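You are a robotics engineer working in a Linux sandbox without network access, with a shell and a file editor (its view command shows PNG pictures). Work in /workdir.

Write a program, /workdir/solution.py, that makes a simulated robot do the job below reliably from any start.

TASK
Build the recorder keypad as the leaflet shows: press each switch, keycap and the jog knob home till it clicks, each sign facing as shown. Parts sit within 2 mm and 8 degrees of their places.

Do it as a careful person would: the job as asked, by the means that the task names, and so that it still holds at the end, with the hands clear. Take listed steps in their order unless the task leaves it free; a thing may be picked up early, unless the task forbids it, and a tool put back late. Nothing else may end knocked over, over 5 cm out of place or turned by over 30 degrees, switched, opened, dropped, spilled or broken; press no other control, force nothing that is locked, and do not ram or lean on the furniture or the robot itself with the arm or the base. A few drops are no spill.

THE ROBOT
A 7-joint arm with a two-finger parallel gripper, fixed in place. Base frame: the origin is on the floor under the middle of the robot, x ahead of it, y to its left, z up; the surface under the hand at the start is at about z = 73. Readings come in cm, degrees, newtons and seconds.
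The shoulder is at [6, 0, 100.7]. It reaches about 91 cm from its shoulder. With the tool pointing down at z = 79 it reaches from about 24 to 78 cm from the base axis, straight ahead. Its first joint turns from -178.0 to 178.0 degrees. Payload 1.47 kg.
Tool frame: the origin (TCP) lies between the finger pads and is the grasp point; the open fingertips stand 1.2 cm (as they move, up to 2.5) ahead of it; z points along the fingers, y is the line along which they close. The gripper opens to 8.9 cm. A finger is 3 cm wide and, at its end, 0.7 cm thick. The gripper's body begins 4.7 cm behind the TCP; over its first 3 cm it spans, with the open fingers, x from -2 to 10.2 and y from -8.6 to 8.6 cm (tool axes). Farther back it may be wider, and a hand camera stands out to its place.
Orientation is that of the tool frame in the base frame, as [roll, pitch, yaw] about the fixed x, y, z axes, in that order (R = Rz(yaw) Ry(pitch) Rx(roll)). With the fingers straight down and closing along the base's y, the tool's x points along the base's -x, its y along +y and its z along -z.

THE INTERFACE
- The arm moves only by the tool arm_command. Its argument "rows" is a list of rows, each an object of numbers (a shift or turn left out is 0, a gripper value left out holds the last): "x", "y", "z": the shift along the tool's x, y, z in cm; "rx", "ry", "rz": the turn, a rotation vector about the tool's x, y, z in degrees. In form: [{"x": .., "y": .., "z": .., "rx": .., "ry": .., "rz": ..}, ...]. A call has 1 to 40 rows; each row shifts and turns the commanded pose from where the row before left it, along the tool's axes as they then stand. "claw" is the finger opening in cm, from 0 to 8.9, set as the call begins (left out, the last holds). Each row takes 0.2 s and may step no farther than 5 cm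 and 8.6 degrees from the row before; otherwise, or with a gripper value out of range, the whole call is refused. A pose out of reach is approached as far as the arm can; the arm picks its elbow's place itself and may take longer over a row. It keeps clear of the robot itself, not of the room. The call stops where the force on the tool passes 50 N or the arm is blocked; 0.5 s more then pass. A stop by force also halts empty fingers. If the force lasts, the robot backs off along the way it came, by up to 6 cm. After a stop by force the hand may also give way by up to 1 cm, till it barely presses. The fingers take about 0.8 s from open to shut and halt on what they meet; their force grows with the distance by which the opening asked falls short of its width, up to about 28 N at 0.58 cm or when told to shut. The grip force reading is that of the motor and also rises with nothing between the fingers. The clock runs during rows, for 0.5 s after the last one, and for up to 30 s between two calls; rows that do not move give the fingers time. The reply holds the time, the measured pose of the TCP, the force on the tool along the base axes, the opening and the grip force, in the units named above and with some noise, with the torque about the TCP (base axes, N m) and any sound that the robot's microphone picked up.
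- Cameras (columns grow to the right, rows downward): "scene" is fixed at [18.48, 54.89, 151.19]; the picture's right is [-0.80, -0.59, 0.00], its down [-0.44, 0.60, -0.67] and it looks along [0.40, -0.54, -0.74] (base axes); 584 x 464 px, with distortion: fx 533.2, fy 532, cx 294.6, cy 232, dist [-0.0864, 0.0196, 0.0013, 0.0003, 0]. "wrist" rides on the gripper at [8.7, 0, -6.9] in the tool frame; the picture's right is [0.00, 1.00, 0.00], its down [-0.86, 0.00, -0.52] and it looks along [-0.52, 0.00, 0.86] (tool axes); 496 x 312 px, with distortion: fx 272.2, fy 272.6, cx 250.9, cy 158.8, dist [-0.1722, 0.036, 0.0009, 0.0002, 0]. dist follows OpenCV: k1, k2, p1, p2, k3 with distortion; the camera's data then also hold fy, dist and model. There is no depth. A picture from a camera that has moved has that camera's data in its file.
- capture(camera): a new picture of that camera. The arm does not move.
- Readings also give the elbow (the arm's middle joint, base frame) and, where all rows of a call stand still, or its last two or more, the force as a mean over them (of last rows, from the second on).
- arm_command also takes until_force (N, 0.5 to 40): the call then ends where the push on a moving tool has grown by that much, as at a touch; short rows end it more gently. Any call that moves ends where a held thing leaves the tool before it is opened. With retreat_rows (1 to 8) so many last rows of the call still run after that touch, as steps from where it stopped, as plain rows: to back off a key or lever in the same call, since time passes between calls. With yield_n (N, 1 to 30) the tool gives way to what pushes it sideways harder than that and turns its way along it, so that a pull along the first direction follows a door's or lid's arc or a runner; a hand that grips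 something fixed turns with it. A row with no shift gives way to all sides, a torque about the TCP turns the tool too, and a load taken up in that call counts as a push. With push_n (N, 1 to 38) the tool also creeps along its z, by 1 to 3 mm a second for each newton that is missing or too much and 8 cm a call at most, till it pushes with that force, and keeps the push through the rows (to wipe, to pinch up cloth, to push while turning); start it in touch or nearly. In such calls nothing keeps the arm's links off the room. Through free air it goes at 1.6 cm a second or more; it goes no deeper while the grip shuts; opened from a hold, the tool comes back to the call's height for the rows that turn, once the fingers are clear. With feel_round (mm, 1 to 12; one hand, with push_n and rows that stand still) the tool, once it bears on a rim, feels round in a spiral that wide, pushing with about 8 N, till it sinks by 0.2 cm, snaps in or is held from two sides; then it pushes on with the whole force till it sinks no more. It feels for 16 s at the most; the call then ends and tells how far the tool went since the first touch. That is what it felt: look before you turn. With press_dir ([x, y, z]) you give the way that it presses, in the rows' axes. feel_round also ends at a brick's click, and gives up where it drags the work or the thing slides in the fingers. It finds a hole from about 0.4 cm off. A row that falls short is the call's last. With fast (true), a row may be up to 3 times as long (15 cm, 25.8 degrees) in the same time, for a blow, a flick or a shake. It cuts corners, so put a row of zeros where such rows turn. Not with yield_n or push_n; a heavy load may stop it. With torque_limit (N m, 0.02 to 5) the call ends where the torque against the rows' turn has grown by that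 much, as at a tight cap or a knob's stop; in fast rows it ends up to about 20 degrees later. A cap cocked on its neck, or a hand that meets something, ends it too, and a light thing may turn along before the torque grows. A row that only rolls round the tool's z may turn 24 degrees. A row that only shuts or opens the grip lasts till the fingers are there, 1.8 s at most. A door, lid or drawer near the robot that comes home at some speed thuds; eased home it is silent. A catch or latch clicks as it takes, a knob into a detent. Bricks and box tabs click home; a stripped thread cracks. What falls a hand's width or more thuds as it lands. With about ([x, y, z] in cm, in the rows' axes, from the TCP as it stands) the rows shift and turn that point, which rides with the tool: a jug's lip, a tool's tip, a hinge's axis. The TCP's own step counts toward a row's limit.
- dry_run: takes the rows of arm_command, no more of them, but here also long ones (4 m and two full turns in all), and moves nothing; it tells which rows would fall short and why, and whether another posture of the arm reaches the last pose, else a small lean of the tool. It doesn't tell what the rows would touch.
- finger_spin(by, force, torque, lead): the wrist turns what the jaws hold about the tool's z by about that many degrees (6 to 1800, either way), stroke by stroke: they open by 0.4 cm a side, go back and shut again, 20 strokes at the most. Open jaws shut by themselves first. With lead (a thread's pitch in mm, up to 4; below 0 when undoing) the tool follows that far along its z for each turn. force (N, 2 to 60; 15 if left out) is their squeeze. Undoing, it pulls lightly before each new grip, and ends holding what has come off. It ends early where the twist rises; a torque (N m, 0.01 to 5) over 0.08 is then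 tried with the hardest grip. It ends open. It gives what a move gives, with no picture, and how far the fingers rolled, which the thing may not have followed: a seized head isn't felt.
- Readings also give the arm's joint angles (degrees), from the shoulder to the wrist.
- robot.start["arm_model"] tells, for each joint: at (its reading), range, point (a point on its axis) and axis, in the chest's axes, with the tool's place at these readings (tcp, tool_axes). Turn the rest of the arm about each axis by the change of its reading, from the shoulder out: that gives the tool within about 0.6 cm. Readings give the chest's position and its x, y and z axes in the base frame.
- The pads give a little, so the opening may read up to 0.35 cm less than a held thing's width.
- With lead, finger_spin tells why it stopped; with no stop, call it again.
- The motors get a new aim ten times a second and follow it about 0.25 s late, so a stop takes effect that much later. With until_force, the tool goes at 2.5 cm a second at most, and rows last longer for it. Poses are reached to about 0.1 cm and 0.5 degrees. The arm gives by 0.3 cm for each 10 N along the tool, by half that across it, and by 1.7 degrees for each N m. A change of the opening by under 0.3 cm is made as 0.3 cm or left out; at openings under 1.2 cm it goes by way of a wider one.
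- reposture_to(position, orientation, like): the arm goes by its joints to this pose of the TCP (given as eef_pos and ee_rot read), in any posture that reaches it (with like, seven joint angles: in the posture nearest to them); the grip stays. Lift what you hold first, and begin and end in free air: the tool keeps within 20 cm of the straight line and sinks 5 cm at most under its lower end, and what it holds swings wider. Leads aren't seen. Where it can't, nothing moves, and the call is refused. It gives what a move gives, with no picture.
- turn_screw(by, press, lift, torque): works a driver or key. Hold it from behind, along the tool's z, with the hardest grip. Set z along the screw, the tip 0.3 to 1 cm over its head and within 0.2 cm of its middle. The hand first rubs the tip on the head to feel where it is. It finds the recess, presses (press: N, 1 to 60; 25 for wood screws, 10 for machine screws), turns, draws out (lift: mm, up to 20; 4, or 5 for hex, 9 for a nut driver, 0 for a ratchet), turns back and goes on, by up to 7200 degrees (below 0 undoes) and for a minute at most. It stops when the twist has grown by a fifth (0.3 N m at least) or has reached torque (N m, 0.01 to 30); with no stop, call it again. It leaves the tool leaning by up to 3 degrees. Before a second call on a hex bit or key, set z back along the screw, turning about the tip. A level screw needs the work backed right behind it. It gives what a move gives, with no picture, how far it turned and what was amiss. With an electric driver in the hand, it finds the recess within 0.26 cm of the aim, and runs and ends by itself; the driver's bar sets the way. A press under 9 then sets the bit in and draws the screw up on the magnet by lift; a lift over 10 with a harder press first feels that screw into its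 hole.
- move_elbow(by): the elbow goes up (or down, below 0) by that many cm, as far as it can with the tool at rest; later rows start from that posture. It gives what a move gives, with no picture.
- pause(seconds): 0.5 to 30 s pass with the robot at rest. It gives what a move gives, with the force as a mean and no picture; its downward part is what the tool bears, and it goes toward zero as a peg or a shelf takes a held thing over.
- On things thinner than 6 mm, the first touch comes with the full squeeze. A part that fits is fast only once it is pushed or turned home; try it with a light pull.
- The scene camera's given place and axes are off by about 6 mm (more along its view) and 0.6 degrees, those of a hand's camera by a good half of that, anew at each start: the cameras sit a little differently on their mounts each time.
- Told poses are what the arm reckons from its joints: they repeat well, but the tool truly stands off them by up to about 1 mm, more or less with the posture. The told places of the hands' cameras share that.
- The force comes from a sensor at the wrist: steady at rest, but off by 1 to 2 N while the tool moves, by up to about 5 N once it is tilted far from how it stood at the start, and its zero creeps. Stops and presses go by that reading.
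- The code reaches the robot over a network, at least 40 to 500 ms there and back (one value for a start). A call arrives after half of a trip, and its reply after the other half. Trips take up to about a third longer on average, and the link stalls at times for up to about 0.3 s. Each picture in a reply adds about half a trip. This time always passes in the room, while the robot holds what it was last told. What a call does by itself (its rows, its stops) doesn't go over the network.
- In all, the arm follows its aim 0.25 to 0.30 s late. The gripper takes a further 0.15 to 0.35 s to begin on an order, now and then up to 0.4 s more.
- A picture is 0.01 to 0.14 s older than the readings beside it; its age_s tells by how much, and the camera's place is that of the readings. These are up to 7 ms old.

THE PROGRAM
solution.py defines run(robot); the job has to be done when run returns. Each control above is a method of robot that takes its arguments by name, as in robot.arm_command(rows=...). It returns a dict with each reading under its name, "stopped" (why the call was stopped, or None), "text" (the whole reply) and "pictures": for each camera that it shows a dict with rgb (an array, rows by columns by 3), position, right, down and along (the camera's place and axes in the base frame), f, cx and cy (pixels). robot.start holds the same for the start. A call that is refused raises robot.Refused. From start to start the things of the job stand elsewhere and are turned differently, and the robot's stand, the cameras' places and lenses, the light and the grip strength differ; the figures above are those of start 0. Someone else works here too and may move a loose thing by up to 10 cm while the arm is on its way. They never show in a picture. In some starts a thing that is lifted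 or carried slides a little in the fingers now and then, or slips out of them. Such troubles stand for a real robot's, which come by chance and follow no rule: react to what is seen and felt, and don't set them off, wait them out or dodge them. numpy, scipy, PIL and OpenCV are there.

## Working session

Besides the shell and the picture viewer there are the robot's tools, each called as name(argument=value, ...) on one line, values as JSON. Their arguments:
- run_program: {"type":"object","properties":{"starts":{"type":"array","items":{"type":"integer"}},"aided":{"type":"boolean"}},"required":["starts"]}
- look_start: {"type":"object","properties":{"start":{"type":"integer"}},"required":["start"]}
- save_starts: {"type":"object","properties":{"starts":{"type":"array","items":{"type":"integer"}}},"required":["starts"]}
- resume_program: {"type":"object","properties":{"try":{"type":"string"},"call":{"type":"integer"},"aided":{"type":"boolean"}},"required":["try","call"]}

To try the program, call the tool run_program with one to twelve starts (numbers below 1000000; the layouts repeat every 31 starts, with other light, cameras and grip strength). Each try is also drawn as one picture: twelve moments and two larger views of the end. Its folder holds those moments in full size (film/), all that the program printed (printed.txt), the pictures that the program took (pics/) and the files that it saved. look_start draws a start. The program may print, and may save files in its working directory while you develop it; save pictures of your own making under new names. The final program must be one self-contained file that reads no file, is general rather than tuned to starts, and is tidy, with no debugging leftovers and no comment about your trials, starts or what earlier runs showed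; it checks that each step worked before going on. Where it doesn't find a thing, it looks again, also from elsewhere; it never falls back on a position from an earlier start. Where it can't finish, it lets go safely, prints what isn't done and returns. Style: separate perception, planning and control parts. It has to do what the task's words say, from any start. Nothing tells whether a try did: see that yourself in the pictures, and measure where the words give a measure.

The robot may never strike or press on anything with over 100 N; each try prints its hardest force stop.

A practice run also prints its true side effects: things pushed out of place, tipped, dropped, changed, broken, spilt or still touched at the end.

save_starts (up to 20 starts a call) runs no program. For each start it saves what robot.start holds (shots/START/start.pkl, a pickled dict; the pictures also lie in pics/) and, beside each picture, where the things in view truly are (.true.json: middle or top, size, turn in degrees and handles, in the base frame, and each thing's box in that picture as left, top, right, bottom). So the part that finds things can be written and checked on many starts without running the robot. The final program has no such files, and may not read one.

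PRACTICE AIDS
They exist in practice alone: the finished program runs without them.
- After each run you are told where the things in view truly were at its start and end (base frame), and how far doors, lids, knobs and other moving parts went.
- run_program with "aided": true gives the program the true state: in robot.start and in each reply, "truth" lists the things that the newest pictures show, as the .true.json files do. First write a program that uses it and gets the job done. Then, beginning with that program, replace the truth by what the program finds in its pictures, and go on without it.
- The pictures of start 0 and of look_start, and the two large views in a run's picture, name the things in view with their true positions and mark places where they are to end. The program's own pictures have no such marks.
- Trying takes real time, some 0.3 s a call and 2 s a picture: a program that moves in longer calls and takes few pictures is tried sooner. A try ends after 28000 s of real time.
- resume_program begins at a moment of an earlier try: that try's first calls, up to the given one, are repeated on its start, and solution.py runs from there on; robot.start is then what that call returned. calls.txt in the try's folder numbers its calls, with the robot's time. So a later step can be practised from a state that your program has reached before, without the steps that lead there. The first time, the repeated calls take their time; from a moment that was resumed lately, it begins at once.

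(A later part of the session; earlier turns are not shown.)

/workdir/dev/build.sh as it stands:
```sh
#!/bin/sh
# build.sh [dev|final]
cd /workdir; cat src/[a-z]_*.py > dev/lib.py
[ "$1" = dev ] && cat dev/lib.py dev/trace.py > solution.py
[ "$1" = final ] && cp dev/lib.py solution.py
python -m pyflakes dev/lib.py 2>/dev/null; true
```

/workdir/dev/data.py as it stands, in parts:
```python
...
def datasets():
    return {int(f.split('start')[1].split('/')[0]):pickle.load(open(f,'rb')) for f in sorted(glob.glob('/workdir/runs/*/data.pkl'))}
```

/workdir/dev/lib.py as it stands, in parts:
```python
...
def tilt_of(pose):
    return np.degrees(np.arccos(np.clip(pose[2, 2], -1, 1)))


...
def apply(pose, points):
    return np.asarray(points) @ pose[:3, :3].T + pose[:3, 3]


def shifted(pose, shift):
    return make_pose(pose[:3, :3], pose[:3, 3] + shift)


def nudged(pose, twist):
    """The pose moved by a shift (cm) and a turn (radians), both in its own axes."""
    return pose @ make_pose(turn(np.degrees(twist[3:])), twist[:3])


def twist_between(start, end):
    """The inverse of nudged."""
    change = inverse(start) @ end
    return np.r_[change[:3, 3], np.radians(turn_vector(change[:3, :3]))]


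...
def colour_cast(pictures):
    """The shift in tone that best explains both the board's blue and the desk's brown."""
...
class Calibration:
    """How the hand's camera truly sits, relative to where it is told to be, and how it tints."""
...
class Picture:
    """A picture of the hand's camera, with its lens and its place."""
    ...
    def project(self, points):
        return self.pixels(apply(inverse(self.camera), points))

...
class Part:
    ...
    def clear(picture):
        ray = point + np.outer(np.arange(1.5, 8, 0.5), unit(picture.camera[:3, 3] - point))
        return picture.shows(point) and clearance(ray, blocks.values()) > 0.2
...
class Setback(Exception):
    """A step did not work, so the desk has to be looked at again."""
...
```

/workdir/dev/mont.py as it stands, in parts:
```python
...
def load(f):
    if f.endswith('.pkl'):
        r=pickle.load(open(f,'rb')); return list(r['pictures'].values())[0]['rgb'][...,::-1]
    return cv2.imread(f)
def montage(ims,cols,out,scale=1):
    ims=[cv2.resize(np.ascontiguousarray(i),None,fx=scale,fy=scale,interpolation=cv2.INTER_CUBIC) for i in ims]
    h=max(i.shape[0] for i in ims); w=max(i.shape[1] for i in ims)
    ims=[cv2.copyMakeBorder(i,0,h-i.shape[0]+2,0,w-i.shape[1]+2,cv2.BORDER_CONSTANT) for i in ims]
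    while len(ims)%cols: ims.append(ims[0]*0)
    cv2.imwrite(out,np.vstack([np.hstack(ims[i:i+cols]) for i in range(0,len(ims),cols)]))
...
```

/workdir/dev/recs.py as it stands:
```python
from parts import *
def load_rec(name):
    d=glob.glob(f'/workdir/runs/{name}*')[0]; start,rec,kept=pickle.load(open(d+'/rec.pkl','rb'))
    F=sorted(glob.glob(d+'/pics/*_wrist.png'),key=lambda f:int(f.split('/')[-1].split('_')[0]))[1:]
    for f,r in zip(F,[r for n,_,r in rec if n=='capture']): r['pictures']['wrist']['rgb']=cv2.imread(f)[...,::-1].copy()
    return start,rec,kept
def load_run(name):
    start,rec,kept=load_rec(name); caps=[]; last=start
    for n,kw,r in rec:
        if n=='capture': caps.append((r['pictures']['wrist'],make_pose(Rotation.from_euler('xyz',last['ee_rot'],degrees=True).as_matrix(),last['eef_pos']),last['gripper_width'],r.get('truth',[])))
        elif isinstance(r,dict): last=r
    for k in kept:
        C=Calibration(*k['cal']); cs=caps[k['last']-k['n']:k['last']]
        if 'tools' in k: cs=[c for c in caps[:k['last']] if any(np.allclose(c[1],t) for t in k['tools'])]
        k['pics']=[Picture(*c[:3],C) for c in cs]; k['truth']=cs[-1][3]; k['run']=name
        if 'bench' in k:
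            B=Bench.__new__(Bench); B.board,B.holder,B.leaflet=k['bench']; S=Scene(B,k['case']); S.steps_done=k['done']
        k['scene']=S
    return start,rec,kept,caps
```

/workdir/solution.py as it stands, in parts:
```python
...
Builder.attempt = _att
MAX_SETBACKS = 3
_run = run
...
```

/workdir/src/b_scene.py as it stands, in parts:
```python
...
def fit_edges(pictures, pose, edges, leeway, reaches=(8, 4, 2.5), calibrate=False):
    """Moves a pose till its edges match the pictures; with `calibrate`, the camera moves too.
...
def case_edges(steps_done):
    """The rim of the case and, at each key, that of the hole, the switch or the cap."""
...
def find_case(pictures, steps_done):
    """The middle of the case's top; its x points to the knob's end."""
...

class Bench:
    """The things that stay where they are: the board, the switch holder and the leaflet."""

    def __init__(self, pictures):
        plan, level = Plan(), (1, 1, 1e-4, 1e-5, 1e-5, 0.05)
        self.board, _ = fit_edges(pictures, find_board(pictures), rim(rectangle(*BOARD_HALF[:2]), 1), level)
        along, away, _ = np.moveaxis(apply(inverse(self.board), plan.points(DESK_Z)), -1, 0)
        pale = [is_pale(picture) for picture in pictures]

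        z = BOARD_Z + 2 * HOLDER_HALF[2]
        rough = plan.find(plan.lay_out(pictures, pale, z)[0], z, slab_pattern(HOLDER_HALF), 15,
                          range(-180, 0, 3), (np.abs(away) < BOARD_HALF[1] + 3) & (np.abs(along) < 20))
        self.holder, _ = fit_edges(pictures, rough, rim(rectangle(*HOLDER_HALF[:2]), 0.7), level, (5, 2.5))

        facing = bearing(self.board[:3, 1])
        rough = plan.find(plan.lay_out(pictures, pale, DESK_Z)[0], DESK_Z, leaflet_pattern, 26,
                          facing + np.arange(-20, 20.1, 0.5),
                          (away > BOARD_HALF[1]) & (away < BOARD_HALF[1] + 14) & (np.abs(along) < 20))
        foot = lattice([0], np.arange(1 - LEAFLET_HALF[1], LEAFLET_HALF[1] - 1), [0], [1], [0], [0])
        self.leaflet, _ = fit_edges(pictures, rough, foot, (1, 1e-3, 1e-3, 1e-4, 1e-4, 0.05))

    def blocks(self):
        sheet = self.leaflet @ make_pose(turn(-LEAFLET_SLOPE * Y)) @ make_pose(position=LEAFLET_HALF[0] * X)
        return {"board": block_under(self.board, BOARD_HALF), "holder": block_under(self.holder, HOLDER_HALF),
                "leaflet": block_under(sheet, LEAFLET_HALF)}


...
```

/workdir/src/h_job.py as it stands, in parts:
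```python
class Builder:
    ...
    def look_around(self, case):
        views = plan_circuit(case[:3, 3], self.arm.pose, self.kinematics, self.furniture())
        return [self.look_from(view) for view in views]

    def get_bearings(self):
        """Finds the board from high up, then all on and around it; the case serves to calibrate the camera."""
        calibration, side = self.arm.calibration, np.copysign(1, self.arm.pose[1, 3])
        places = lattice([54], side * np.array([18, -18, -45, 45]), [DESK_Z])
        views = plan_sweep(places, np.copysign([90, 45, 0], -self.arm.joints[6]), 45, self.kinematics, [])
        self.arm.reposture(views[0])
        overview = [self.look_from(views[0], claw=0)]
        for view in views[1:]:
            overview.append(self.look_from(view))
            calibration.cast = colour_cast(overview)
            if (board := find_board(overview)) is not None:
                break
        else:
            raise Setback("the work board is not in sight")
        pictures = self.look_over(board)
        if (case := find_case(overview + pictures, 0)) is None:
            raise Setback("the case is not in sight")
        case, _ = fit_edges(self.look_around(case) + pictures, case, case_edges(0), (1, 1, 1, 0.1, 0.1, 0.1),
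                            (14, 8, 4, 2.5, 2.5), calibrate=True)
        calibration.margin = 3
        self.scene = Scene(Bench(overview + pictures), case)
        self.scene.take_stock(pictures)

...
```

run_program(starts=[0], aided=true)

```text
start 0: the program ran to its end; ended at 276 s after 185 calls; force stops 0; side effects: none; picture: runs/015_start0/film.png
truly, at the start (base frame, cm): keypad case middle [59.0, 7.3, 75.4], turned -90.0 degrees; key switch middle [73.4, 27.3, 74.0], turned -91.0 degrees; key switch middle [64.6, -1.7, 74.6], turned -170.0 degrees; key switch middle [67.6, -7.1, 74.8], turned -164.0 degrees; key switch middle [71.9, 20.9, 74.8], turned 24.0 degrees; key switch middle [71.1, -9.5, 74.8], turned 121.0 degrees; key switch middle [60.9, -5.8, 74.8], turned -1.0 degrees; white keycap middle [62.9, -10.1, 74.3], turned -83.0 degrees; blue keycap middle [45.1, 2.6, 73.5], turned 137.0 degrees; black keycap middle [44.0, 21.2, 73.5], turned 167.0 degrees; green keycap middle [51.2, -31.0, 73.5], turned 56.0 degrees; yellow keycap middle [64.4, 26.1, 74.3], turned -145.0 degrees; red keycap middle [57.2, -12.4, 74.3], turned -17.0 degrees; jog knob middle [48.6, 30.8, 74.5], turned -19.0 degrees; orange patch plug middle [73.2, -18.9, 73.6], turned 180.0 degrees; orange patch lead middle [75.3, -28.9, 73.3]
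truly, at the end (base frame, cm): keypad case middle [59.0, 7.3, 75.4], turned -90.0 degrees; key switch middle [73.4, 27.3, 74.0], turned -91.0 degrees; key switch middle [64.5, -1.7, 74.6], turned -170.0 degrees; key switch middle [67.6, -7.1, 74.8], turned -164.0 degrees; key switch middle [71.9, 20.9, 74.8], turned 24.0 degrees; key switch middle [41.7, 10.9, 73.8], turned 62.0 degrees; key switch middle [60.9, -5.8, 74.8], turned -1.0 degrees; white keycap middle [62.9, -10.1, 74.3], turned -83.0 degrees; blue keycap middle [45.1, 2.6, 73.5], turned 137.0 degrees; black keycap middle [44.0, 21.2, 73.5], turned 167.0 degrees; green keycap middle [51.2, -31.0, 73.5], turned 56.0 degrees; yellow keycap middle [64.4, 26.1, 74.3], turned -145.0 degrees; red keycap middle [57.2, -12.4, 74.3], turned -17.0 degrees; jog knob middle [48.6, 30.8, 74.5], turned -19.0 degrees; green patch plug middle [73.2, 33.3, 73.6], turned 180.0 degrees; green patch plug middle [77.4, 33.3, 73.6], turned 180.0 degrees
switch 1: it is not where it was seen; looking again
switch 1: it is not where it was seen; looking again
switch 1: the hand cannot get at it; looking again
```

```bash
cd /workdir; cat > dev/tr.sh <<'E'
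#!/bin/sh
grep -v -e repost -e 'feel_to 6N True' -e 'feel_to 4N True' -e 'set_fingers [1-9]' /workdir/runs/$1*/trace.txt | sed -e 's/  */ /g' -e 's/\[ /[/g' -e 's/ \]/]/g' -e 's/ J\[.*//' -e 's/ F\[.*//' -e 's/\([ [-]\)0\./\1./g' | cut -c1-300
E
sh dev/tr.sh 015
```

```text
[24 29s p10] fit_edges 10 [58.25 7.3 76.12] y-90.0 T0.4 d[.2 -.04 .12] share .98 
[36 47s p16] fit_edges 14 [58.25 6.68 74.14] y-90.1 T0.6 d[.62 -.01 -1.99] share .54 
[36 47s p16] fit_edges 10 [59.57 7.15 73.8] y-89.8 T0.0 d[-.25 .07 -.] share .33 
[36 47s p16] fit_edges 10 [67.06 7.22 75.] y-90.1 T0.0 d[-.32 .06 -.] share .91 
[36 47s p16] fit_edges 10 [76.21 6.6 73.] y-.1 T0.0 d[-.09 -. -.] share .84 
[36 47s p16] take_stock kno[49. 30.]15.9 whi[62. -11.]8.5 red[57. -13.]7.8 gre[51. -31.]5.8 yel[64. 26.]5.5 blu[45. 2.]4.4 bla[44. 21.]3.4 swi[70. 20.]4.4 swi[63. -2.]3.9 swi[72. 27.]3.8 swi[60. -6.]3.3 swi[67. -8.]3.2 swi[70. -10.]3.0 4s
[36 47s p16] ATTEMPT switch 1
[40 57s p18] confirm 2 None | err[-1.41 -.53 -.17] y24 T0 [73.8, 75.8] 
[42 59s p19] confirm 3 None | err[-1.41 -.53 -.17] y24 T0 [73.8, 75.8] 
[42 59s p19] SETBACK it is not where it was seen
[61 80s p27] fit_edges 8 [59.51 7.77 74.26] y-89.9 T0.6 d[-.26 -.3 -1.74] share 1.00 
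[75 102s p33] fit_edges 6 [59.35 7.84 74.18] y-88.2 T0.1 d[-.08 -.16 -.07] share .18 
[75 102s p33] take_stock kno[50. 31.]17.2 whi[63. -10.]9.6 yel[65. 26.]6.7 red[58. -12.]5.7 gre[52. -31.]4.9 blu[46. 3.]4.6 bla[45. 22.]3.6 swi[65. -2.]4.6 swi[61. -5.]4.6 swi[72. 21.]3.9 swi[72. -9.]3.8 swi[74. 28.]3.6 swi[68. -7.]2.9 swi[69. 17.]0.9 swi[70. 8.]0.6 swi[85. -18.]0.6 5s
[75 102s p33] ATTEMPT switch 1
[79 111s p35] confirm 2 None | err[.5 .18 -.23] y-170 T90 [73.8, 75.4] 
[81 113s p36] confirm 3 None | err[.5 .18 -.23] y-170 T90 [73.8, 75.4] 
[81 113s p36] SETBACK it is not where it was seen
[98 131s p44] fit_edges 8 [58.26 6.7 74.3] y-90.1 T0.8 d[.18 .57 -1.7] share 1.00 
[112 152s p50] fit_edges 6 [58.26 6.71 74.09] y-90.1 T1.1 d[-.01 .01 -.21] share .37 
[112 152s p50] take_stock kno[48. 30.]21.3 whi[62. -11.]8.8 yel[63. 25.]7.6 red[56. -13.]6.4 gre[51. -31.]6.3 blu[44. 2.]6.0 bla[44. 21.]4.3 swi[67. -8.]3.7 swi[60. -6.]2.8 swi[70. -10.]2.7 swi[72. 26.]2.6 swi[64. -2.]2.6 swi[76. 2.]1.0 swi[76. 19.]1.0 swi[76. 25.]0.7 5s
[112 152s p50] ATTEMPT switch 1
[116 161s p52] confirm 2 switch[68.11 -7.77 72.91] y-73 T3 s6.0 | err[.51 -.67 -1.89] y-164 T0 [73.8, 75.8] 
[118 164s p53] confirm 3 switch[68.12 -7.78 72.95] y16 T1 s5.6 | err[.52 -.68 -1.85] y-164 T0 [73.8, 75.8] 
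[118 164s p53] plan_fitting None 
[118 164s p53] plan_staging None 8s
[122 176s p55] confirm 2 switch[71.62 -10.26 72.94] y121 T2 s5.9 | err[.52 -.76 -1.86] y121 T0 [73.8, 75.8] 
[124 178s p56] confirm 3 switch[71.51 -9.83 73.59] y-57 T13 s4.0 | err[.41 -.33 -1.21] y121 T0 [73.8, 75.8] 
[124 178s p56] plan_staging h123>60 lean16>6 w1.56 o2.46 in[.92 . 3.89] T>0 at[42.43 9.36] 
[126 184s p57] sight d[-.04 -.18 .05] a3.1 s2.30 | err[.28 -.47 -1.21] y121 T0 [73.8, 75.8] 
[129 189s p57] set_fingers .00>1.68
[134 201s p57] feel_to 2N True e[-.1 -.04 -.04]
[136 204s p57] ATTEMPT switch 1
[140 207s p59] confirm 2 switch[42.07 10.26 72.08] y-119 T93 s5.4 | err[.37 -.64 -1.72] y62 T90 [73.0, 74.6] 
[142 210s p60] confirm 3 switch[41.92 10.28 72.28] y58 T89 s3.9 | err[.22 -.62 -1.52] y62 T90 [73.0, 74.6] 
[142 210s p60] plan_fitting None 
[142 210s p60] plan_staging None 
[142 210s p60] SETBACK the hand cannot get at it
[159 230s p68] fit_edges 8 [59.56 7.72 74.37] y-89.9 T0.4 d[-.22 .05 -1.63] share .94 
[173 251s p74] fit_edges 6 [59.39 7.83 74.16] y-88.3 T0.5 d[-.11 -.17 -.2] share .18 
[173 251s p74] take_stock kno[50. 31.]20.7 whi[63. -10.]9.4 gre[53. -31.]7.3 yel[65. 26.]6.8 red[58. -12.]6.4 blu[46. 3.]4.3 bla[45. 22.]3.8 swi[72. 21.]4.5 swi[68. -7.]3.8 swi[73. 28.]3.5 swi[61. -6.]3.2 swi[69. 18.]1.1 swi[69. 7.]0.6 swi[69. 12.]0.6 5s
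[173 251s p74] ATTEMPT switch 1
[177 260s p76] confirm 2 switch[71.02 21.11 72.98] y23 T3 s6.4 | err[-.88 .21 -1.82] y24 T0 [73.8, 75.8] 
[179 263s p77] confirm 3 switch[71.01 21.09 73.01] y23 T4 s5.0 | err[-.89 .19 -1.79] y24 T0 [73.8, 75.8] 
[179 263s p77] plan_fitting None 
[179 263s p77] plan_staging None 6s
[183 273s p79] confirm 2 None | err[-2.95 -3.04 .48] y24 T0 [73.8, 75.8] 
[185 275s p80] confirm 3 None | err[-2.95 -3.04 .48] y24 T0 [73.8, 75.8] 
[185 275s p80] SETBACK it is not where it was seen
[185 275s p80] ntimeError: too many setbacks
```

```bash
cd /workdir && python - <<'E'
s=open('src/b_scene.py').read()
s=s.replace('''class Bench:''','''def calibrate(pictures, circuit, case):
    """Finds how the camera sits, from views of the case with the hand turned ever farther.

    Gives the case's pose, or None if the views cannot be made to agree.
    """
    leeway = (1, 1, 0.12, 0.02, 0.02, 0.1)
    for first_reach in (9, 15, 22):
        pictures[0].calibration.correction, pose = np.eye(4), case
        for count in range(1, len(circuit) + 1):
            pose, _ = fit_edges(pictures + circuit[:count], shifted(pose, (case[2, 3] - pose[2, 3]) * Z),
                                case_edges(0), leeway, (first_reach, 7, 3), calibrate=True)
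        pose, share = fit_edges(pictures + circuit, pose, case_edges(0), (1, 1, 1, 0.1, 0.1, 0.1), (2.5, 2.5),
                                calibrate=True)
        if share > 0.75:
            return pose
    return None


class Bench:''')
open('src/b_scene.py','w').write(s)
s=open('src/h_job.py').read()
a=s.index('        case, _ = fit_edges(self.look_around(case) + pictures'); b=s.index('        calibration.margin = 3')
s=s[:a]+'''        if (case := calibrate(pictures, self.look_around(case), case)) is None:
            self.arm.calibration = Calibration()
            raise Setback("the views of the case do not agree")
'''+s[b:]
open('src/h_job.py','w').write(s)
E
sh dev/build.sh dev
cat > tmp/v23.py <<'E'
import sys; sys.path[:0]=['/workdir/dev']
from recs import *; import lib
sets=[]
for k,d in datasets().items():
    g=lambda t:[(p['pic'],p['tool'],p['w']) for p in d['pics'] if p['tag']==t]; sets.append((k,g('over'),g('survey'),g('case')))
for r in sys.argv[1:]:
    _,_,kept,caps=load_run(r); c=[x[:3] for x in caps]; sets.append((r,c[:2],c[2:10],c[10:kept[0]['last']]))
rng=np.random.default_rng(0); fe=lib.fit_edges; L=[]
def fe2(*a,**k):
    r=fe(*a,**k); L.append(r[1]); return r
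lib.fit_edges=fe2
for k,ov,sv,cs in sets:
    s=f'{k}: '
    for n in range(6):
        m=Calibration(); P=[[Picture(*c,m) for c in x] for x in (ov,sv,cs)]; tw=rng.normal(0,1,6)*[.25,.25,.35,.007,.007,.007]*(n>0)
        for p in sum(P,[]): p.told=nudged(p.told,tw)
        m.cast=colour_cast(P[0]); c=find_case(P[0]+P[1],0); L.clear(); t0=time.time()
        c=calibrate(P[1],P[2],c)
        s+='None ' if c is None else f'{c[2,3]:.2f}/{L[-1]:.2f}/{len(L)} '
        if n==0: s+=f'{twist_between(np.eye(4),m.correction)[:3]} '
    print(s,f'{time.time()-t0:.1f}s')
E
python tmp/v23.py 015
```

```text
17: 75.96/1.00/6 [ 0.06  0.52 -0.18] 75.96/1.00/6 75.96/1.00/6 75.96/1.00/6 75.96/1.00/6 75.96/1.00/6  0.5s
19: 76.04/0.99/6 [-0.25  0.15  0.33] 76.04/0.99/6 76.04/0.99/6 76.04/0.99/6 76.04/0.99/6 76.04/0.99/6  0.4s
37: 76.07/0.99/7 [-0.25  0.2   0.15] 76.07/0.99/7 76.07/0.99/7 76.07/0.99/7 76.07/0.99/7 76.06/0.99/7  0.6s
42: 76.06/1.00/7 [ 0.23 -0.08 -0.56] 76.06/1.00/7 76.06/1.00/7 76.06/1.00/7 76.07/1.00/7 76.07/1.00/7  0.6s
43: 75.97/1.00/7 [ 0.24 -0.31 -0.44] 75.97/1.00/7 75.97/1.00/7 75.97/1.00/7 75.97/1.00/7 75.97/1.00/7  0.6s
46: 75.95/1.00/7 [ 0.3   0.32 -0.01] 75.94/1.00/7 75.95/1.00/7 75.95/1.00/7 75.94/1.00/7 75.95/1.00/7  0.5s
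48: 75.97/1.00/7 [-0.06 -0.04 -0.54] 75.97/1.00/7 75.97/1.00/7 75.97/1.00/7 75.97/1.00/7 75.97/1.00/7  0.5s
52: 75.99/1.00/7 [-0.08  0.02  0.59] 75.99/1.00/7 75.99/1.00/7 75.99/1.00/7 75.99/1.00/7 75.99/1.00/14  1.1s
53: 75.75/0.84/7 [-0.18  0.15  0.45] 75.75/0.84/7 75.75/0.84/7 75.75/0.84/7 75.75/0.84/7 75.75/0.84/7  0.5s
61: 76.01/1.00/7 [0.24 0.33 0.19] 76.01/1.00/7 76.01/1.00/7 76.01/1.00/7 76.01/1.00/7 76.01/1.00/7  0.5s
015: 76.02/1.00/7 [-0.58 -0.24  0.06] 76.02/1.00/7 76.02/1.00/7 76.02/1.00/7 76.02/1.00/7 76.02/1.00/7  0.6s
```

```bash
cd /workdir && python - <<'E'
s=open('src/b_scene.py').read()
s=s.replace("(1, 1, 1, 0.1, 0.1, 0.1), (2.5, 2.5),\n                                calibrate=True)","(1, 1, 1, 0.1, 0.1, 0.1),\n                                (6, 4, 2.5, 2.5), calibrate=True)")
open('src/b_scene.py','w').write(s)
E
sh dev/build.sh dev; cat > tmp/v24.py <<'E'
import sys; sys.path[:0]=['/workdir/dev']
from recs import *
d=datasets()[53]; m=Calibration(); g=lambda t:[Picture(p['pic'],p['tool'],p['w'],m) for p in d['pics'] if p['tag']==t]
ov,sv,cs=g('over'),g('survey'),g('case'); m.cast=colour_cast(ov); c=find_case(ov+sv,0); print(c[:3,3],tilt_of(c))
c=calibrate(sv,cs,c); print(c[:3,3],tilt_of(c),twist_between(np.eye(4),m.correction)); S=pickle.load(open('tmp/scenes.pkl','rb'))[53]; print(S[1][:3,3],tilt_of(S[1]),twist_between(np.eye(4),S[0].correction))
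ims=[]
for P in cs:
    print(fit_edges([P],c,case_edges(0),[1e-5]*6,(2.5,))[1]); a=P.rgb.astype(np.uint8)[...,::-1].copy()
    for u in P.project(apply(c,case_edges(0)[:,:3])): cv2.circle(a,tuple(np.round(u).astype(int).tolist()),0,(0,0,255))
    ims.append(a)
print([t for p in d['pics'] for t in p['truth'] if 'case' in t['name']][::12])
montage(ims,3,'tmp/m.png')
E
python tmp/v24.py
```

```text
[47.51 -1.71 76.16] 3.6389819585647847
[47.73 -1.91 75.75] 3.6051666325570015 [-0.18  0.15  0.45 -0.    0.01 -0.  ]
[47.73 -1.91 75.75] 3.605340935453383 [-0.18  0.15  0.45 -0.    0.01 -0.  ]
0.7647058823529411
0.9904761904761905
0.7642276422764228
0.6942148760330579
0.8523489932885906
0.9719626168224299
[{'name': 'keypad case', 'centre': [47.8, -1.8, 75.2], 'size': [21.0, 8.0, 3.3], 'yaw': -4.0, 'tilt': 3, 'foot_top_z': [72.9, 77.5]}, {'name': 'keypad case', 'centre': [47.8, -1.8, 75.2], 'size': [21.0, 8.0, 3.3], 'yaw': -4.0, 'tilt': 3, 'foot_top_z': [72.9, 77.5]}, {'name': 'keypad case', 'centre': [47.8, -1.8, 75.2], 'size': [21.0, 8.0, 3.3], 'yaw': -4.0, 'tilt': 3, 'foot_top_z': [72.9, 77.5]}]
```

```bash
cd /workdir && sed -i 's/if share > 0.75:/if share > 0.68:/' src/b_scene.py && sh dev/build.sh dev && sed -i 's/^MAX_SETBACKS = 3/MAX_SETBACKS = 1/' solution.py
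```

```text
(no output)
```

run_program(starts=[0], aided=true)

```text
start 0: the program ran to its end; ended at 742 s after 483 calls; force stops 0; side effects: none; picture: runs/016_start0/film.png
truly, at the start (base frame, cm): keypad case middle [59.0, 7.3, 75.4], turned -90.0 degrees; key switch middle [73.4, 27.3, 74.0], turned -91.0 degrees; key switch middle [64.6, -1.7, 74.6], turned -170.0 degrees; key switch middle [67.6, -7.1, 74.8], turned -164.0 degrees; key switch middle [71.9, 20.9, 74.8], turned 24.0 degrees; key switch middle [71.1, -9.5, 74.8], turned 121.0 degrees; key switch middle [60.9, -5.8, 74.8], turned -1.0 degrees; white keycap middle [62.9, -10.1, 74.3], turned -83.0 degrees; blue keycap middle [45.1, 2.6, 73.5], turned 137.0 degrees; black keycap middle [44.0, 21.2, 73.5], turned 167.0 degrees; green keycap middle [51.2, -31.0, 73.5], turned 56.0 degrees; yellow keycap middle [64.4, 26.1, 74.3], turned -145.0 degrees; red keycap middle [57.2, -12.4, 74.3], turned -17.0 degrees; jog knob middle [48.6, 30.8, 74.5], turned -19.0 degrees; orange patch plug middle [73.2, -18.9, 73.6], turned 180.0 degrees; orange patch lead middle [75.3, -28.9, 73.3]
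truly, at the end (base frame, cm): keypad case middle [59.0, 7.3, 75.4], turned -90.0 degrees; key switch middle [41.7, 10.7, 73.8], turned -117.0 degrees; key switch middle [71.9, 20.9, 74.8], turned 24.0 degrees; key switch middle [59.6, 15.9, 76.2], turned 90.0 degrees; white keycap middle [62.9, -10.1, 74.3], turned -83.0 degrees; blue keycap middle [45.1, 2.6, 73.5], turned 137.0 degrees; black keycap middle [44.0, 21.2, 73.5], turned 167.0 degrees; green keycap middle [51.2, -31.0, 73.5], turned 56.0 degrees; yellow keycap middle [64.4, 26.1, 74.3], turned -145.0 degrees; red keycap middle [57.2, -12.4, 74.3], turned -17.0 degrees; jog knob middle [48.6, 30.8, 74.5], turned -19.0 degrees; blue work board middle [60.0, 7.3, 73.4], turned -90.0 degrees; switch holder middle [68.5, 7.3, 74.4], turned -90.0 degrees; green patch plug middle [73.2, 33.3, 73.6], turned 180.0 degrees; green patch plug middle [77.4, 33.3, 73.6], turned 180.0 degrees
switch 1: it has slid in the fingers; looking again
Not done: switch 4, switch 5, switch 6, white keycap, blue keycap, black keycap, green keycap, yellow keycap, red keycap, jog knob
```

```bash
cd /workdir; sh dev/tr.sh 016
```

```text
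[24 30s p10] fit_edges 10 [58.26 7.3 76.14] y-89.9 T0.3 d[.2 -.03 .14] share .98 
[36 48s p16] fit_edges 9 [58.89 7.28 76.17] y-89.9 T0.3 d[.02 .63 .02] share 1.00 
[36 48s p16] fit_edges 10 [58.93 7.21 76.09] y-89.9 T0.2 d[.06 .04 -.06] share .99 
[36 48s p16] fit_edges 11 [58.92 7.21 76.08] y-89.9 T0.1 d[-. -.01 -.06] share 1.00 
[36 48s p16] fit_edges 12 [58.92 7.22 76.09] y-89.9 T0.1 d[-.01 -. -.06] share 1.00 
[36 48s p16] fit_edges 13 [58.92 7.22 76.09] y-89.9 T0.1 d[-. -. -.06] share 1.00 
[36 48s p16] fit_edges 14 [58.92 7.22 76.04] y-89.9 T0.1 d[-. -.01 -.1] share 1.00 
[36 48s p16] fit_edges 14 [58.92 7.22 76.04] y-89.9 T0.1 d[. -. -.] share 1.00 
[36 48s p16] fit_edges 10 [59.92 7.3 73.8] y-90.0 T0.0 d[-.1 .12 -.] share .70 
[36 48s p16] fit_edges 10 [68.36 7.24 75.] y-90.1 T0.0 d[.26 .16 -.] share 1.00 
[36 48s p16] fit_edges 10 [77.95 7.5 73.] y-.1 T0.0 d[.15 . .] share 1.00 
[36 48s p16] take_stock kno[49. 31.]28.3 whi[63. -10.]10.8 yel[64. 26.]8.9 red[57. -12.]8.5 gre[51. -31.]8.4 blu[45. 3.]6.8 bla[44. 21.]6.6 swi[73. 27.]5.1 swi[71. -10.]5.0 swi[72. 21.]4.6 swi[64. -2.]4.1 swi[61. -6.]4.1 swi[68. -7.]3.9 4s
[36 48s p16] ATTEMPT switch 1
[40 59s p18] confirm 2 switch[73.31 27.23 73.99] y-90 T0r s6.2 | err[-.09 -.07 -.01] y-91 T0 [73.0, 75.0] 
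[40 59s p18] plan_fitting None 
[40 59s p18] plan_staging h-0>-18 lean10>10 w1.56 o2.46 in[-.61 . 3.48] T>0 at[55.88 25.41] 
[42 63s p19] sight d[-.02 .01 -.] a0.2 s1.89 | err[-.11 -.08 -.01] y-91 T0 [73.0, 75.0] 
[45 68s p19] set_fingers .00>1.57
[50 78s p19] feel_to 2N False e[.09 .06 -.49]
[52 81s p19] ATTEMPT switch 1
[56 84s p21] confirm 2 switch[55.93 25.3 74.83] y72 T0r s4.5 | err[-.07 -.1 .03] y-108 T0 [73.8, 75.8] 
[56 84s p21] plan_fitting h72>90 lean0>0 w1.56 o2.46 in[. . 3.47] T>0 at[59.51 15.83] 
[58 89s p22] sight d[.01 -.01 .] a0.8 s3.25 | err[-.08 -.09 .03] y-108 T0 [73.8, 75.8] 
[61 94s p22] set_fingers .00>1.57
[64 98s p23] sight HAND d[.02 . .] a7.9 s1.05 | err[-.01 -.01 .02] y-91 T1 [78.7, 80.7] 
[64 98s p23] SETBACK it has slid in the fingers
[68 106s p23] feel_to 2N False e[-.03 -.02 -.52]
[87 127s p31] fit_edges 8 [58.86 7.22 76.05] y-89.9 T1.0 d[-.02 -.04 .05] share 1.00 
[87 127s p31] take_stock kno[49. 31.]22.9 whi[63. -10.]10.9 yel[64. 26.]8.8 red[57. -12.]8.5 gre[51. -31.]8.0 bla[44. 21.]5.7 blu[85. -19.]5.3 swi[61. -6.]5.7 swi[54. 25.]4.7 swi[71. -10.]4.4 swi[64. -1.]4.2 swi[72. 21.]4.0 swi[68. -7.]3.9 swi[45. 3.]0.8 5s
[87 127s p31] ATTEMPT switch 1
[91 137s p33] confirm 2 switch[60.78 -5.85 74.76] y179 T0r s4.9 | err[-.12 -.05 -.04] y-1 T0 [73.8, 75.8] 
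[91 137s p33] plan_fitting h-1>90 lean0>0 w1.56 o2.46 in[. . 3.47] T>0 at[59.51 15.83] 
[93 141s p34] sight d[.03 .01 .] a0.1 s2.37 | err[-.08 -.06 -.04] y-1 T0 [73.8, 75.8] 
[95 145s p34] feel_to 4N False e[-.05 .02 -.13]
[96 146s p34] set_fingers .00>1.57
[99 151s p35] sight HAND d[-.01 . -.] a7.1 s1.09 | err[.01 -.11 -.06] y89 T1 [78.8, 80.8] 
[99 151s p35] fit_edges 1 [58.93 7.22 76.02] y-90.0 T0.2 d[. .02 -.02] share .91 
[104 160s p35] feel_to 2.5N False e[-. .05 -.21]
[108 164s p36] sight d[.03 -.13 .] a1.6 s1.59 | err[-.14 -.04 -.05] y90 T0 [75.3, 77.3] 
[110 169s p36] feel_to 2N False e[.02 .06 -.34]
[112 173s p36] heard snap 14
[113 174s p36] ATTEMPT switch 2
[117 178s p38] confirm 2 switch[54.06 24.61 74.84] y-18 T0r s6.1 | err[-.14 .01 .04] y-108 T0 [73.8, 75.8] 
[117 178s p38] plan_fitting h72>90 lean0>0 w1.56 o2.46 in[.3 . 3.47] T>0 at[59.54 13.13] 
[119 180s p39] sight d[-.01 -. -.] a0.2 s2.81 | err[-.14 -. .04] y-108 T0 [73.8, 75.8] 
[123 187s p39] set_fingers .00>1.57
[126 191s p40] sight HAND d[.1 -. -.] a7.6 s1.19 | err[.02 .03 -.01] y-91 T1 [78.6, 80.7] 
[126 191s p40] fit_edges 1 [58.95 7.25 76.01] y-90.1 T0.2 d[-.02 .02 -.01] share .90 
[131 199s p40] feel_to 2.5N False e[-.01 .02 -.43]
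[138 207s p40] feel_to 2.5N False e[-.01 .06 -.61]
[140 211s p40] feel_to 2.5N False e[-.07 -.04 -.3]
[144 216s p41] sight d[.05 -.06 .] a0.2 s1.81 | err[-.09 -.02 .04] y-91 T0 [75.3, 77.3] 
[146 220s p41] feel_to 2N False e[.02 -.05 -.26]
[148 224s p41] heard snap 14
[149 226s p41] ATTEMPT switch 3
[153 230s p43] confirm 2 switch[71.03 -9.54 74.8] y121 T0r s6.1 | err[-.07 -.04 -.] y121 T0 [73.8, 75.8] 
[153 230s p43] plan_fitting h31>90 lean0>0 w1.56 o2.46 in[.3 . 3.47] T>0 at[59.56 10.76] 
[155 233s p44] sight d[-.02 .01 -.] a0.1 s2.66 | err[-.09 -.07 -.] y121 T0 [73.8, 75.8] 
[158 239s p44] set_fingers .00>1.57
[161 243s p45] sight HAND d[.01 . -.] a5.6 s1.17 | err[-.03 -.08 -.05] y-180 T0 [78.8, 80.8] 
[161 243s p45] fit_edges 1 [58.96 7.23 76.] y-90.1 T0.2 d[.01 .01 -.01] share .95 
[166 252s p45] feel_to 2.5N False e[-.03 .02 -.26]
[170 256s p46] sight d[.08 -.09 -.] a1.4 s1.75 | err[-.1 -.03 -.] y180 T0 [75.3, 77.3] 
[172 260s p46] feel_to 2N False e[-.03 .03 -.28]
[174 264s p46] heard snap 14
[175 266s p46] ATTEMPT switch 4
[179 270s p48] confirm 2 switch[64.47 -1.72 74.57] y-105 T90r s4.1 | err[-.13 -.02 -.03] y-170 T90 [73.8, 75.4] 
[181 272s p49] confirm 3 switch[64.46 -1.72 74.56] y4 T90r s4.1 | err[-.14 -.02 -.04] y-170 T90 [73.8, 75.4] 
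[181 272s p49] plan_fitting None 
[181 272s p49] plan_staging h10>63 lean10>10 w1.56 o2.46 in[.18 . 2.99] T>90 at[42.27 12.] 
[183 277s p50] sight d[-. . -.] a0.4 s2.14 | err[-.14 -.03 -.04] y-170 T90 [73.8, 75.4] 
[189 286s p50] set_fingers .00>1.57
[194 296s p50] feel_to 2N False e[.01 . -.51]
[196 299s p50] ATTEMPT switch 4
[200 302s p52] confirm 2 switch[42.08 11.73 73.8] y88 T90r s4.9 | err[-.12 -.07 .] y-117 T90 [73.0, 74.6] 
[202 304s p53] confirm 3 switch[42.07 11.72 73.79] y154 T90r s5.7 | err[-.13 -.08 -.01] y-117 T90 [73.0, 74.6] 
[202 304s p53] plan_fitting None 
[202 304s p53] plan_staging h64>63 lean40>22 w1.56 o2.46 in[.12 . 3.07] T>28 at[42.82 13.07] 
[204 307s p54] sight d[-.05 -.01 -.04] a0.2 s2.35 | err[-.16 -.12 -.01] y-117 T90 [73.0, 74.6] 
[207 313s p54] set_fingers .00>1.57
[212 323s p54] feel_to 2N False e[-.23 -.05 -.58]
[214 326s p54] ATTEMPT switch 4
[218 331s p56] confirm 2 switch[41.54 10.74 73.85] y-27 T90r s5.2 | err[-.06 -.06 .05] y-117 T90 [73.0, 74.6] 
[220 333s p57] confirm 3 switch[41.52 10.74 73.81] y-115 T90r s5.5 | err[-.08 -.06 .01] y-117 T90 [73.0, 74.6] 
[220 333s p57] plan_fitting None 
[220 333s p57] plan_staging h63>63 lean40>22 w1.56 o2.46 in[.12 . 3.07] T>28 at[42.82 13.07] 
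[222 336s p58] sight d[-.07 -.04 -.05] a0.3 s2.42 | err[-.16 -.12 .01] y-117 T90 [73.0, 74.6] 
[225 343s p58] set_fingers .00>1.57
[232 356s p58] feel_to 2N False e[-.25 -.01 -.57]
[234 359s p58] ATTEMPT switch 4
[240 366s p60] confirm 2 switch[41.49 10.66 73.75] y71 T90r s5.2 | err[-.11 -.04 -.05] y-117 T90 [73.0, 74.6] 
[242 368s p61] confirm 3 switch[41.49 10.65 73.76] y-44 T90r s5.3 | err[-.11 -.05 -.04] y-117 T90 [73.0, 74.6] 
[242 368s p61] plan_fitting None 
[242 368s p61] plan_staging h63>63 lean40>22 w1.56 o2.46 in[.12 . 3.15] T>28 at[42.83 13.1] 
[244 372s p62] sight d[-.05 -.03 -.05] a0.3 s2.21 | err[-.16 -.1 -.04] y-117 T90 [73.0, 74.6] 
[247 377s p62] set_fingers .00>1.57
[254 390s p62] feel_to 2N False e[-.26 -.01 -.54]
[256 393s p62] ATTEMPT switch 4
[262 400s p64] confirm 2 switch[41.55 10.68 73.82] y80 T90r s5.2 | err[-.05 -.02 .02] y-117 T90 [73.0, 74.6] 
[264 402s p65] confirm 3 switch[41.53 10.68 73.79] y-27 T90r s5.7 | err[-.07 -.02 -.01] y-117 T90 [73.0, 74.6] 
[264 402s p65] plan_fitting None 
[264 402s p65] plan_staging h63>63 lean40>22 w1.56 o2.46 in[.12 . 3.07] T>28 at[42.82 13.07] 
[266 405s p66] sight d[-.06 -.04 -.05] a0.1 s2.47 | err[-.15 -.08 -.01] y-117 T90 [73.0, 74.6] 
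[269 411s p66] set_fingers .00>1.57
[276 424s p66] feel_to 2N False e[-.2 .03 -.6]
[278 427s p66] ATTEMPT switch 4
[284 433s p68] confirm 2 switch[41.56 10.64 73.78] y-95 T90r s5.3 | err[-.04 -.06 -.02] y-117 T90 [73.0, 74.6] 
[286 435s p69] confirm 3 switch[41.54 10.65 73.76] y-27 T90r s5.4 | err[-.06 -.05 -.04] y-117 T90 [73.0, 74.6] 
[286 435s p69] plan_fitting None 
[286 435s p69] plan_staging h63>63 lean40>22 w1.56 o2.46 in[.12 . 3.15] T>28 at[42.83 13.1] 
[288 439s p70] sight d[-.03 -.02 -.03] a0.2 s2.23 | err[-.1 -.08 -.04] y-117 T90 [73.0, 74.6] 
[291 444s p70] set_fingers .00>1.57
[298 458s p70] feel_to 2N False e[-.16 .01 -.52]
[300 460s p70] ATTEMPT switch 4
[306 467s p72] confirm 2 switch[41.55 10.68 73.82] y79 T90r s5.4 | err[-.05 -.02 .02] y-117 T90 [73.0, 74.6] 
[308 469s p73] confirm 3 switch[41.54 10.68 73.79] y97 T90r s5.6 | err[-.06 -.02 -.01] y-117 T90 [73.0, 74.6] 
[308 469s p73] plan_fitting None 
[308 469s p73] plan_staging h63>63 lean40>22 w1.56 o2.46 in[.12 . 3.07] T>28 at[42.82 13.07] 
[310 473s p74] sight d[-.06 -.03 -.05] a0.6 s2.25 | err[-.13 -.07 -.01] y-117 T90 [73.0, 74.6] 
[315 480s p74] set_fingers .00>1.57
[322 493s p74] feel_to 2N False e[-.23 .04 -.58]
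[324 496s p74] ATTEMPT switch 4
[330 503s p76] confirm 2 switch[41.56 10.61 73.78] y54 T90r s5.4 | err[-.04 .01 -.02] y-117 T90 [73.0, 74.6] 
[332 505s p77] confirm 3 switch[41.57 10.61 73.79] y51 T90r s5.5 | err[-.03 .01 -.01] y-117 T90 [73.0, 74.6] 
[332 505s p77] plan_fitting None 
[332 505s p77] plan_staging h63>63 lean40>22 w1.56 o2.46 in[.12 . 3.07] T>28 at[42.82 13.07] 
[334 509s p78] sight d[-.06 -.04 -.05] a0.5 s1.98 | err[-.09 -.04 -.01] y-117 T90 [73.0, 74.6] 
[339 516s p78] set_fingers .00>1.57
[346 529s p78] feel_to 2N False e[-.18 -.06 -.62]
[348 532s p78] ATTEMPT switch 4
[354 538s p80] confirm 2 switch[41.53 10.72 73.8] y153 T90r s5.5 | err[-.07 .02 .] y-117 T90 [73.0, 74.6] 
[356 541s p81] confirm 3 switch[41.52 10.71 73.79] y-27 T90r s5.6 | err[-.08 .01 -.01] y-117 T90 [73.0, 74.6] 
[356 541s p81] plan_fitting None 
[356 541s p81] plan_staging h63>63 lean40>22 w1.56 o2.46 in[.12 . 3.07] T>28 at[42.82 13.07] 
[358 545s p82] sight d[-.06 -.04 -.05] a0.8 s2.51 | err[-.15 -.04 -.01] y-117 T90 [73.0, 74.6] 
[362 552s p82] set_fingers .00>1.57
[369 564s p82] feel_to 2N False e[-.3 .06 -.51]
[371 567s p82] ATTEMPT switch 4
[377 574s p84] confirm 2 switch[41.53 10.54 73.77] y-63 T90r s4.2 | err[-.07 -.06 -.03] y-117 T90 [73.0, 74.6] 
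[379 576s p85] confirm 3 switch[41.52 10.54 73.76] y-26 T90r s5.4 | err[-.08 -.06 -.04] y-117 T90 [73.0, 74.6] 
[379 576s p85] plan_fitting None 
[379 576s p85] plan_staging h64>63 lean40>22 w1.56 o2.46 in[.12 . 3.15] T>28 at[42.83 13.1] 
[381 580s p86] sight d[-.04 -.04 -.03] a0.5 s2.25 | err[-.14 -.09 -.04] y-117 T90 [73.0, 74.6] 
[384 585s p86] set_fingers .00>1.57
[391 598s p86] feel_to 2N False e[-.17 .02 -.54]
[393 601s p86] ATTEMPT switch 4
[399 607s p88] confirm 2 switch[41.62 10.71 73.84] y25 T90r s4.1 | err[-.08 .01 .04] y-117 T90 [73.0, 74.6] 
[401 610s p89] confirm 3 switch[41.59 10.7 73.79] y153 T90r s5.7 | err[-.11 . -.01] y-117 T90 [73.0, 74.6] 
[401 610s p89] plan_fitting None 
[401 610s p89] plan_staging h63>63 lean40>22 w1.56 o2.46 in[.12 . 3.07] T>28 at[42.82 13.07] 
[403 614s p90] sight d[-.06 -.02 -.05] a0.2 s2.14 | err[-.17 -.06 -.01] y-117 T90 [73.0, 74.6] 
[406 620s p90] set_fingers .00>1.57
[413 632s p90] feel_to 2N False e[-.13 .08 -.6]
[415 635s p90] ATTEMPT switch 4
[421 642s p92] confirm 2 switch[41.65 10.67 73.74] y-77 T90r s5.4 | err[-.05 -.03 -.06] y-117 T90 [73.0, 74.6] 
[423 644s p93] confirm 3 switch[41.65 10.67 73.76] y82 T90r s5.6 | err[-.05 -.03 -.04] y-117 T90 [73.0, 74.6] 
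[423 644s p93] plan_fitting None 
[423 644s p93] plan_staging h63>63 lean40>22 w1.56 o2.46 in[.12 . 3.15] T>28 at[42.83 13.1] 
[425 648s p94] sight d[-.04 -.02 -.03] a0.8 s2.18 | err[-.09 -.07 -.04] y-117 T90 [73.0, 74.6] 
[428 654s p94] set_fingers .00>1.57
[435 666s p94] feel_to 2N False e[-.23 .04 -.55]
[437 669s p94] ATTEMPT switch 4
[443 676s p96] confirm 2 switch[41.57 10.71 73.8] y101 T90r s4.9 | err[-.03 .01 .] y-117 T90 [73.0, 74.6] 
[445 678s p97] confirm 3 switch[41.55 10.71 73.78] y55 T90r s5.5 | err[-.05 .01 -.02] y-117 T90 [73.0, 74.6] 
[445 678s p97] plan_fitting None 
[445 678s p97] plan_staging h63>63 lean40>22 w1.56 o2.46 in[.12 . 3.07] T>28 at[42.82 13.07] 
[447 682s p98] sight d[-.05 -.02 -.04] a0.5 s2.20 | err[-.09 -.04 -.02] y-117 T90 [73.0, 74.6] 
[450 688s p98] set_fingers .00>1.57
[457 701s p98] feel_to 2N False e[-.25 .06 -.56]
[459 704s p98] ATTEMPT switch 4
[465 711s p100] confirm 2 switch[41.56 10.56 73.76] y-63 T90r s5.4 | err[-.04 -.04 -.04] y-117 T90 [73.0, 74.6] 
[467 713s p101] confirm 3 switch[41.55 10.57 73.76] y-27 T90r s5.6 | err[-.05 -.03 -.04] y-117 T90 [73.0, 74.6] 
[467 713s p101] plan_fitting None 
[467 713s p101] plan_staging h63>63 lean40>22 w1.56 o2.46 in[.12 . 3.15] T>28 at[42.83 13.1] 
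[469 717s p102] sight d[-.04 -.02 -.04] a0.3 s2.24 | err[-.09 -.08 -.04] y-117 T90 [73.0, 74.6] 
[472 723s p102] set_fingers .00>1.57
[479 736s p102] feel_to 2N False e[-.24 .05 -.52]
```

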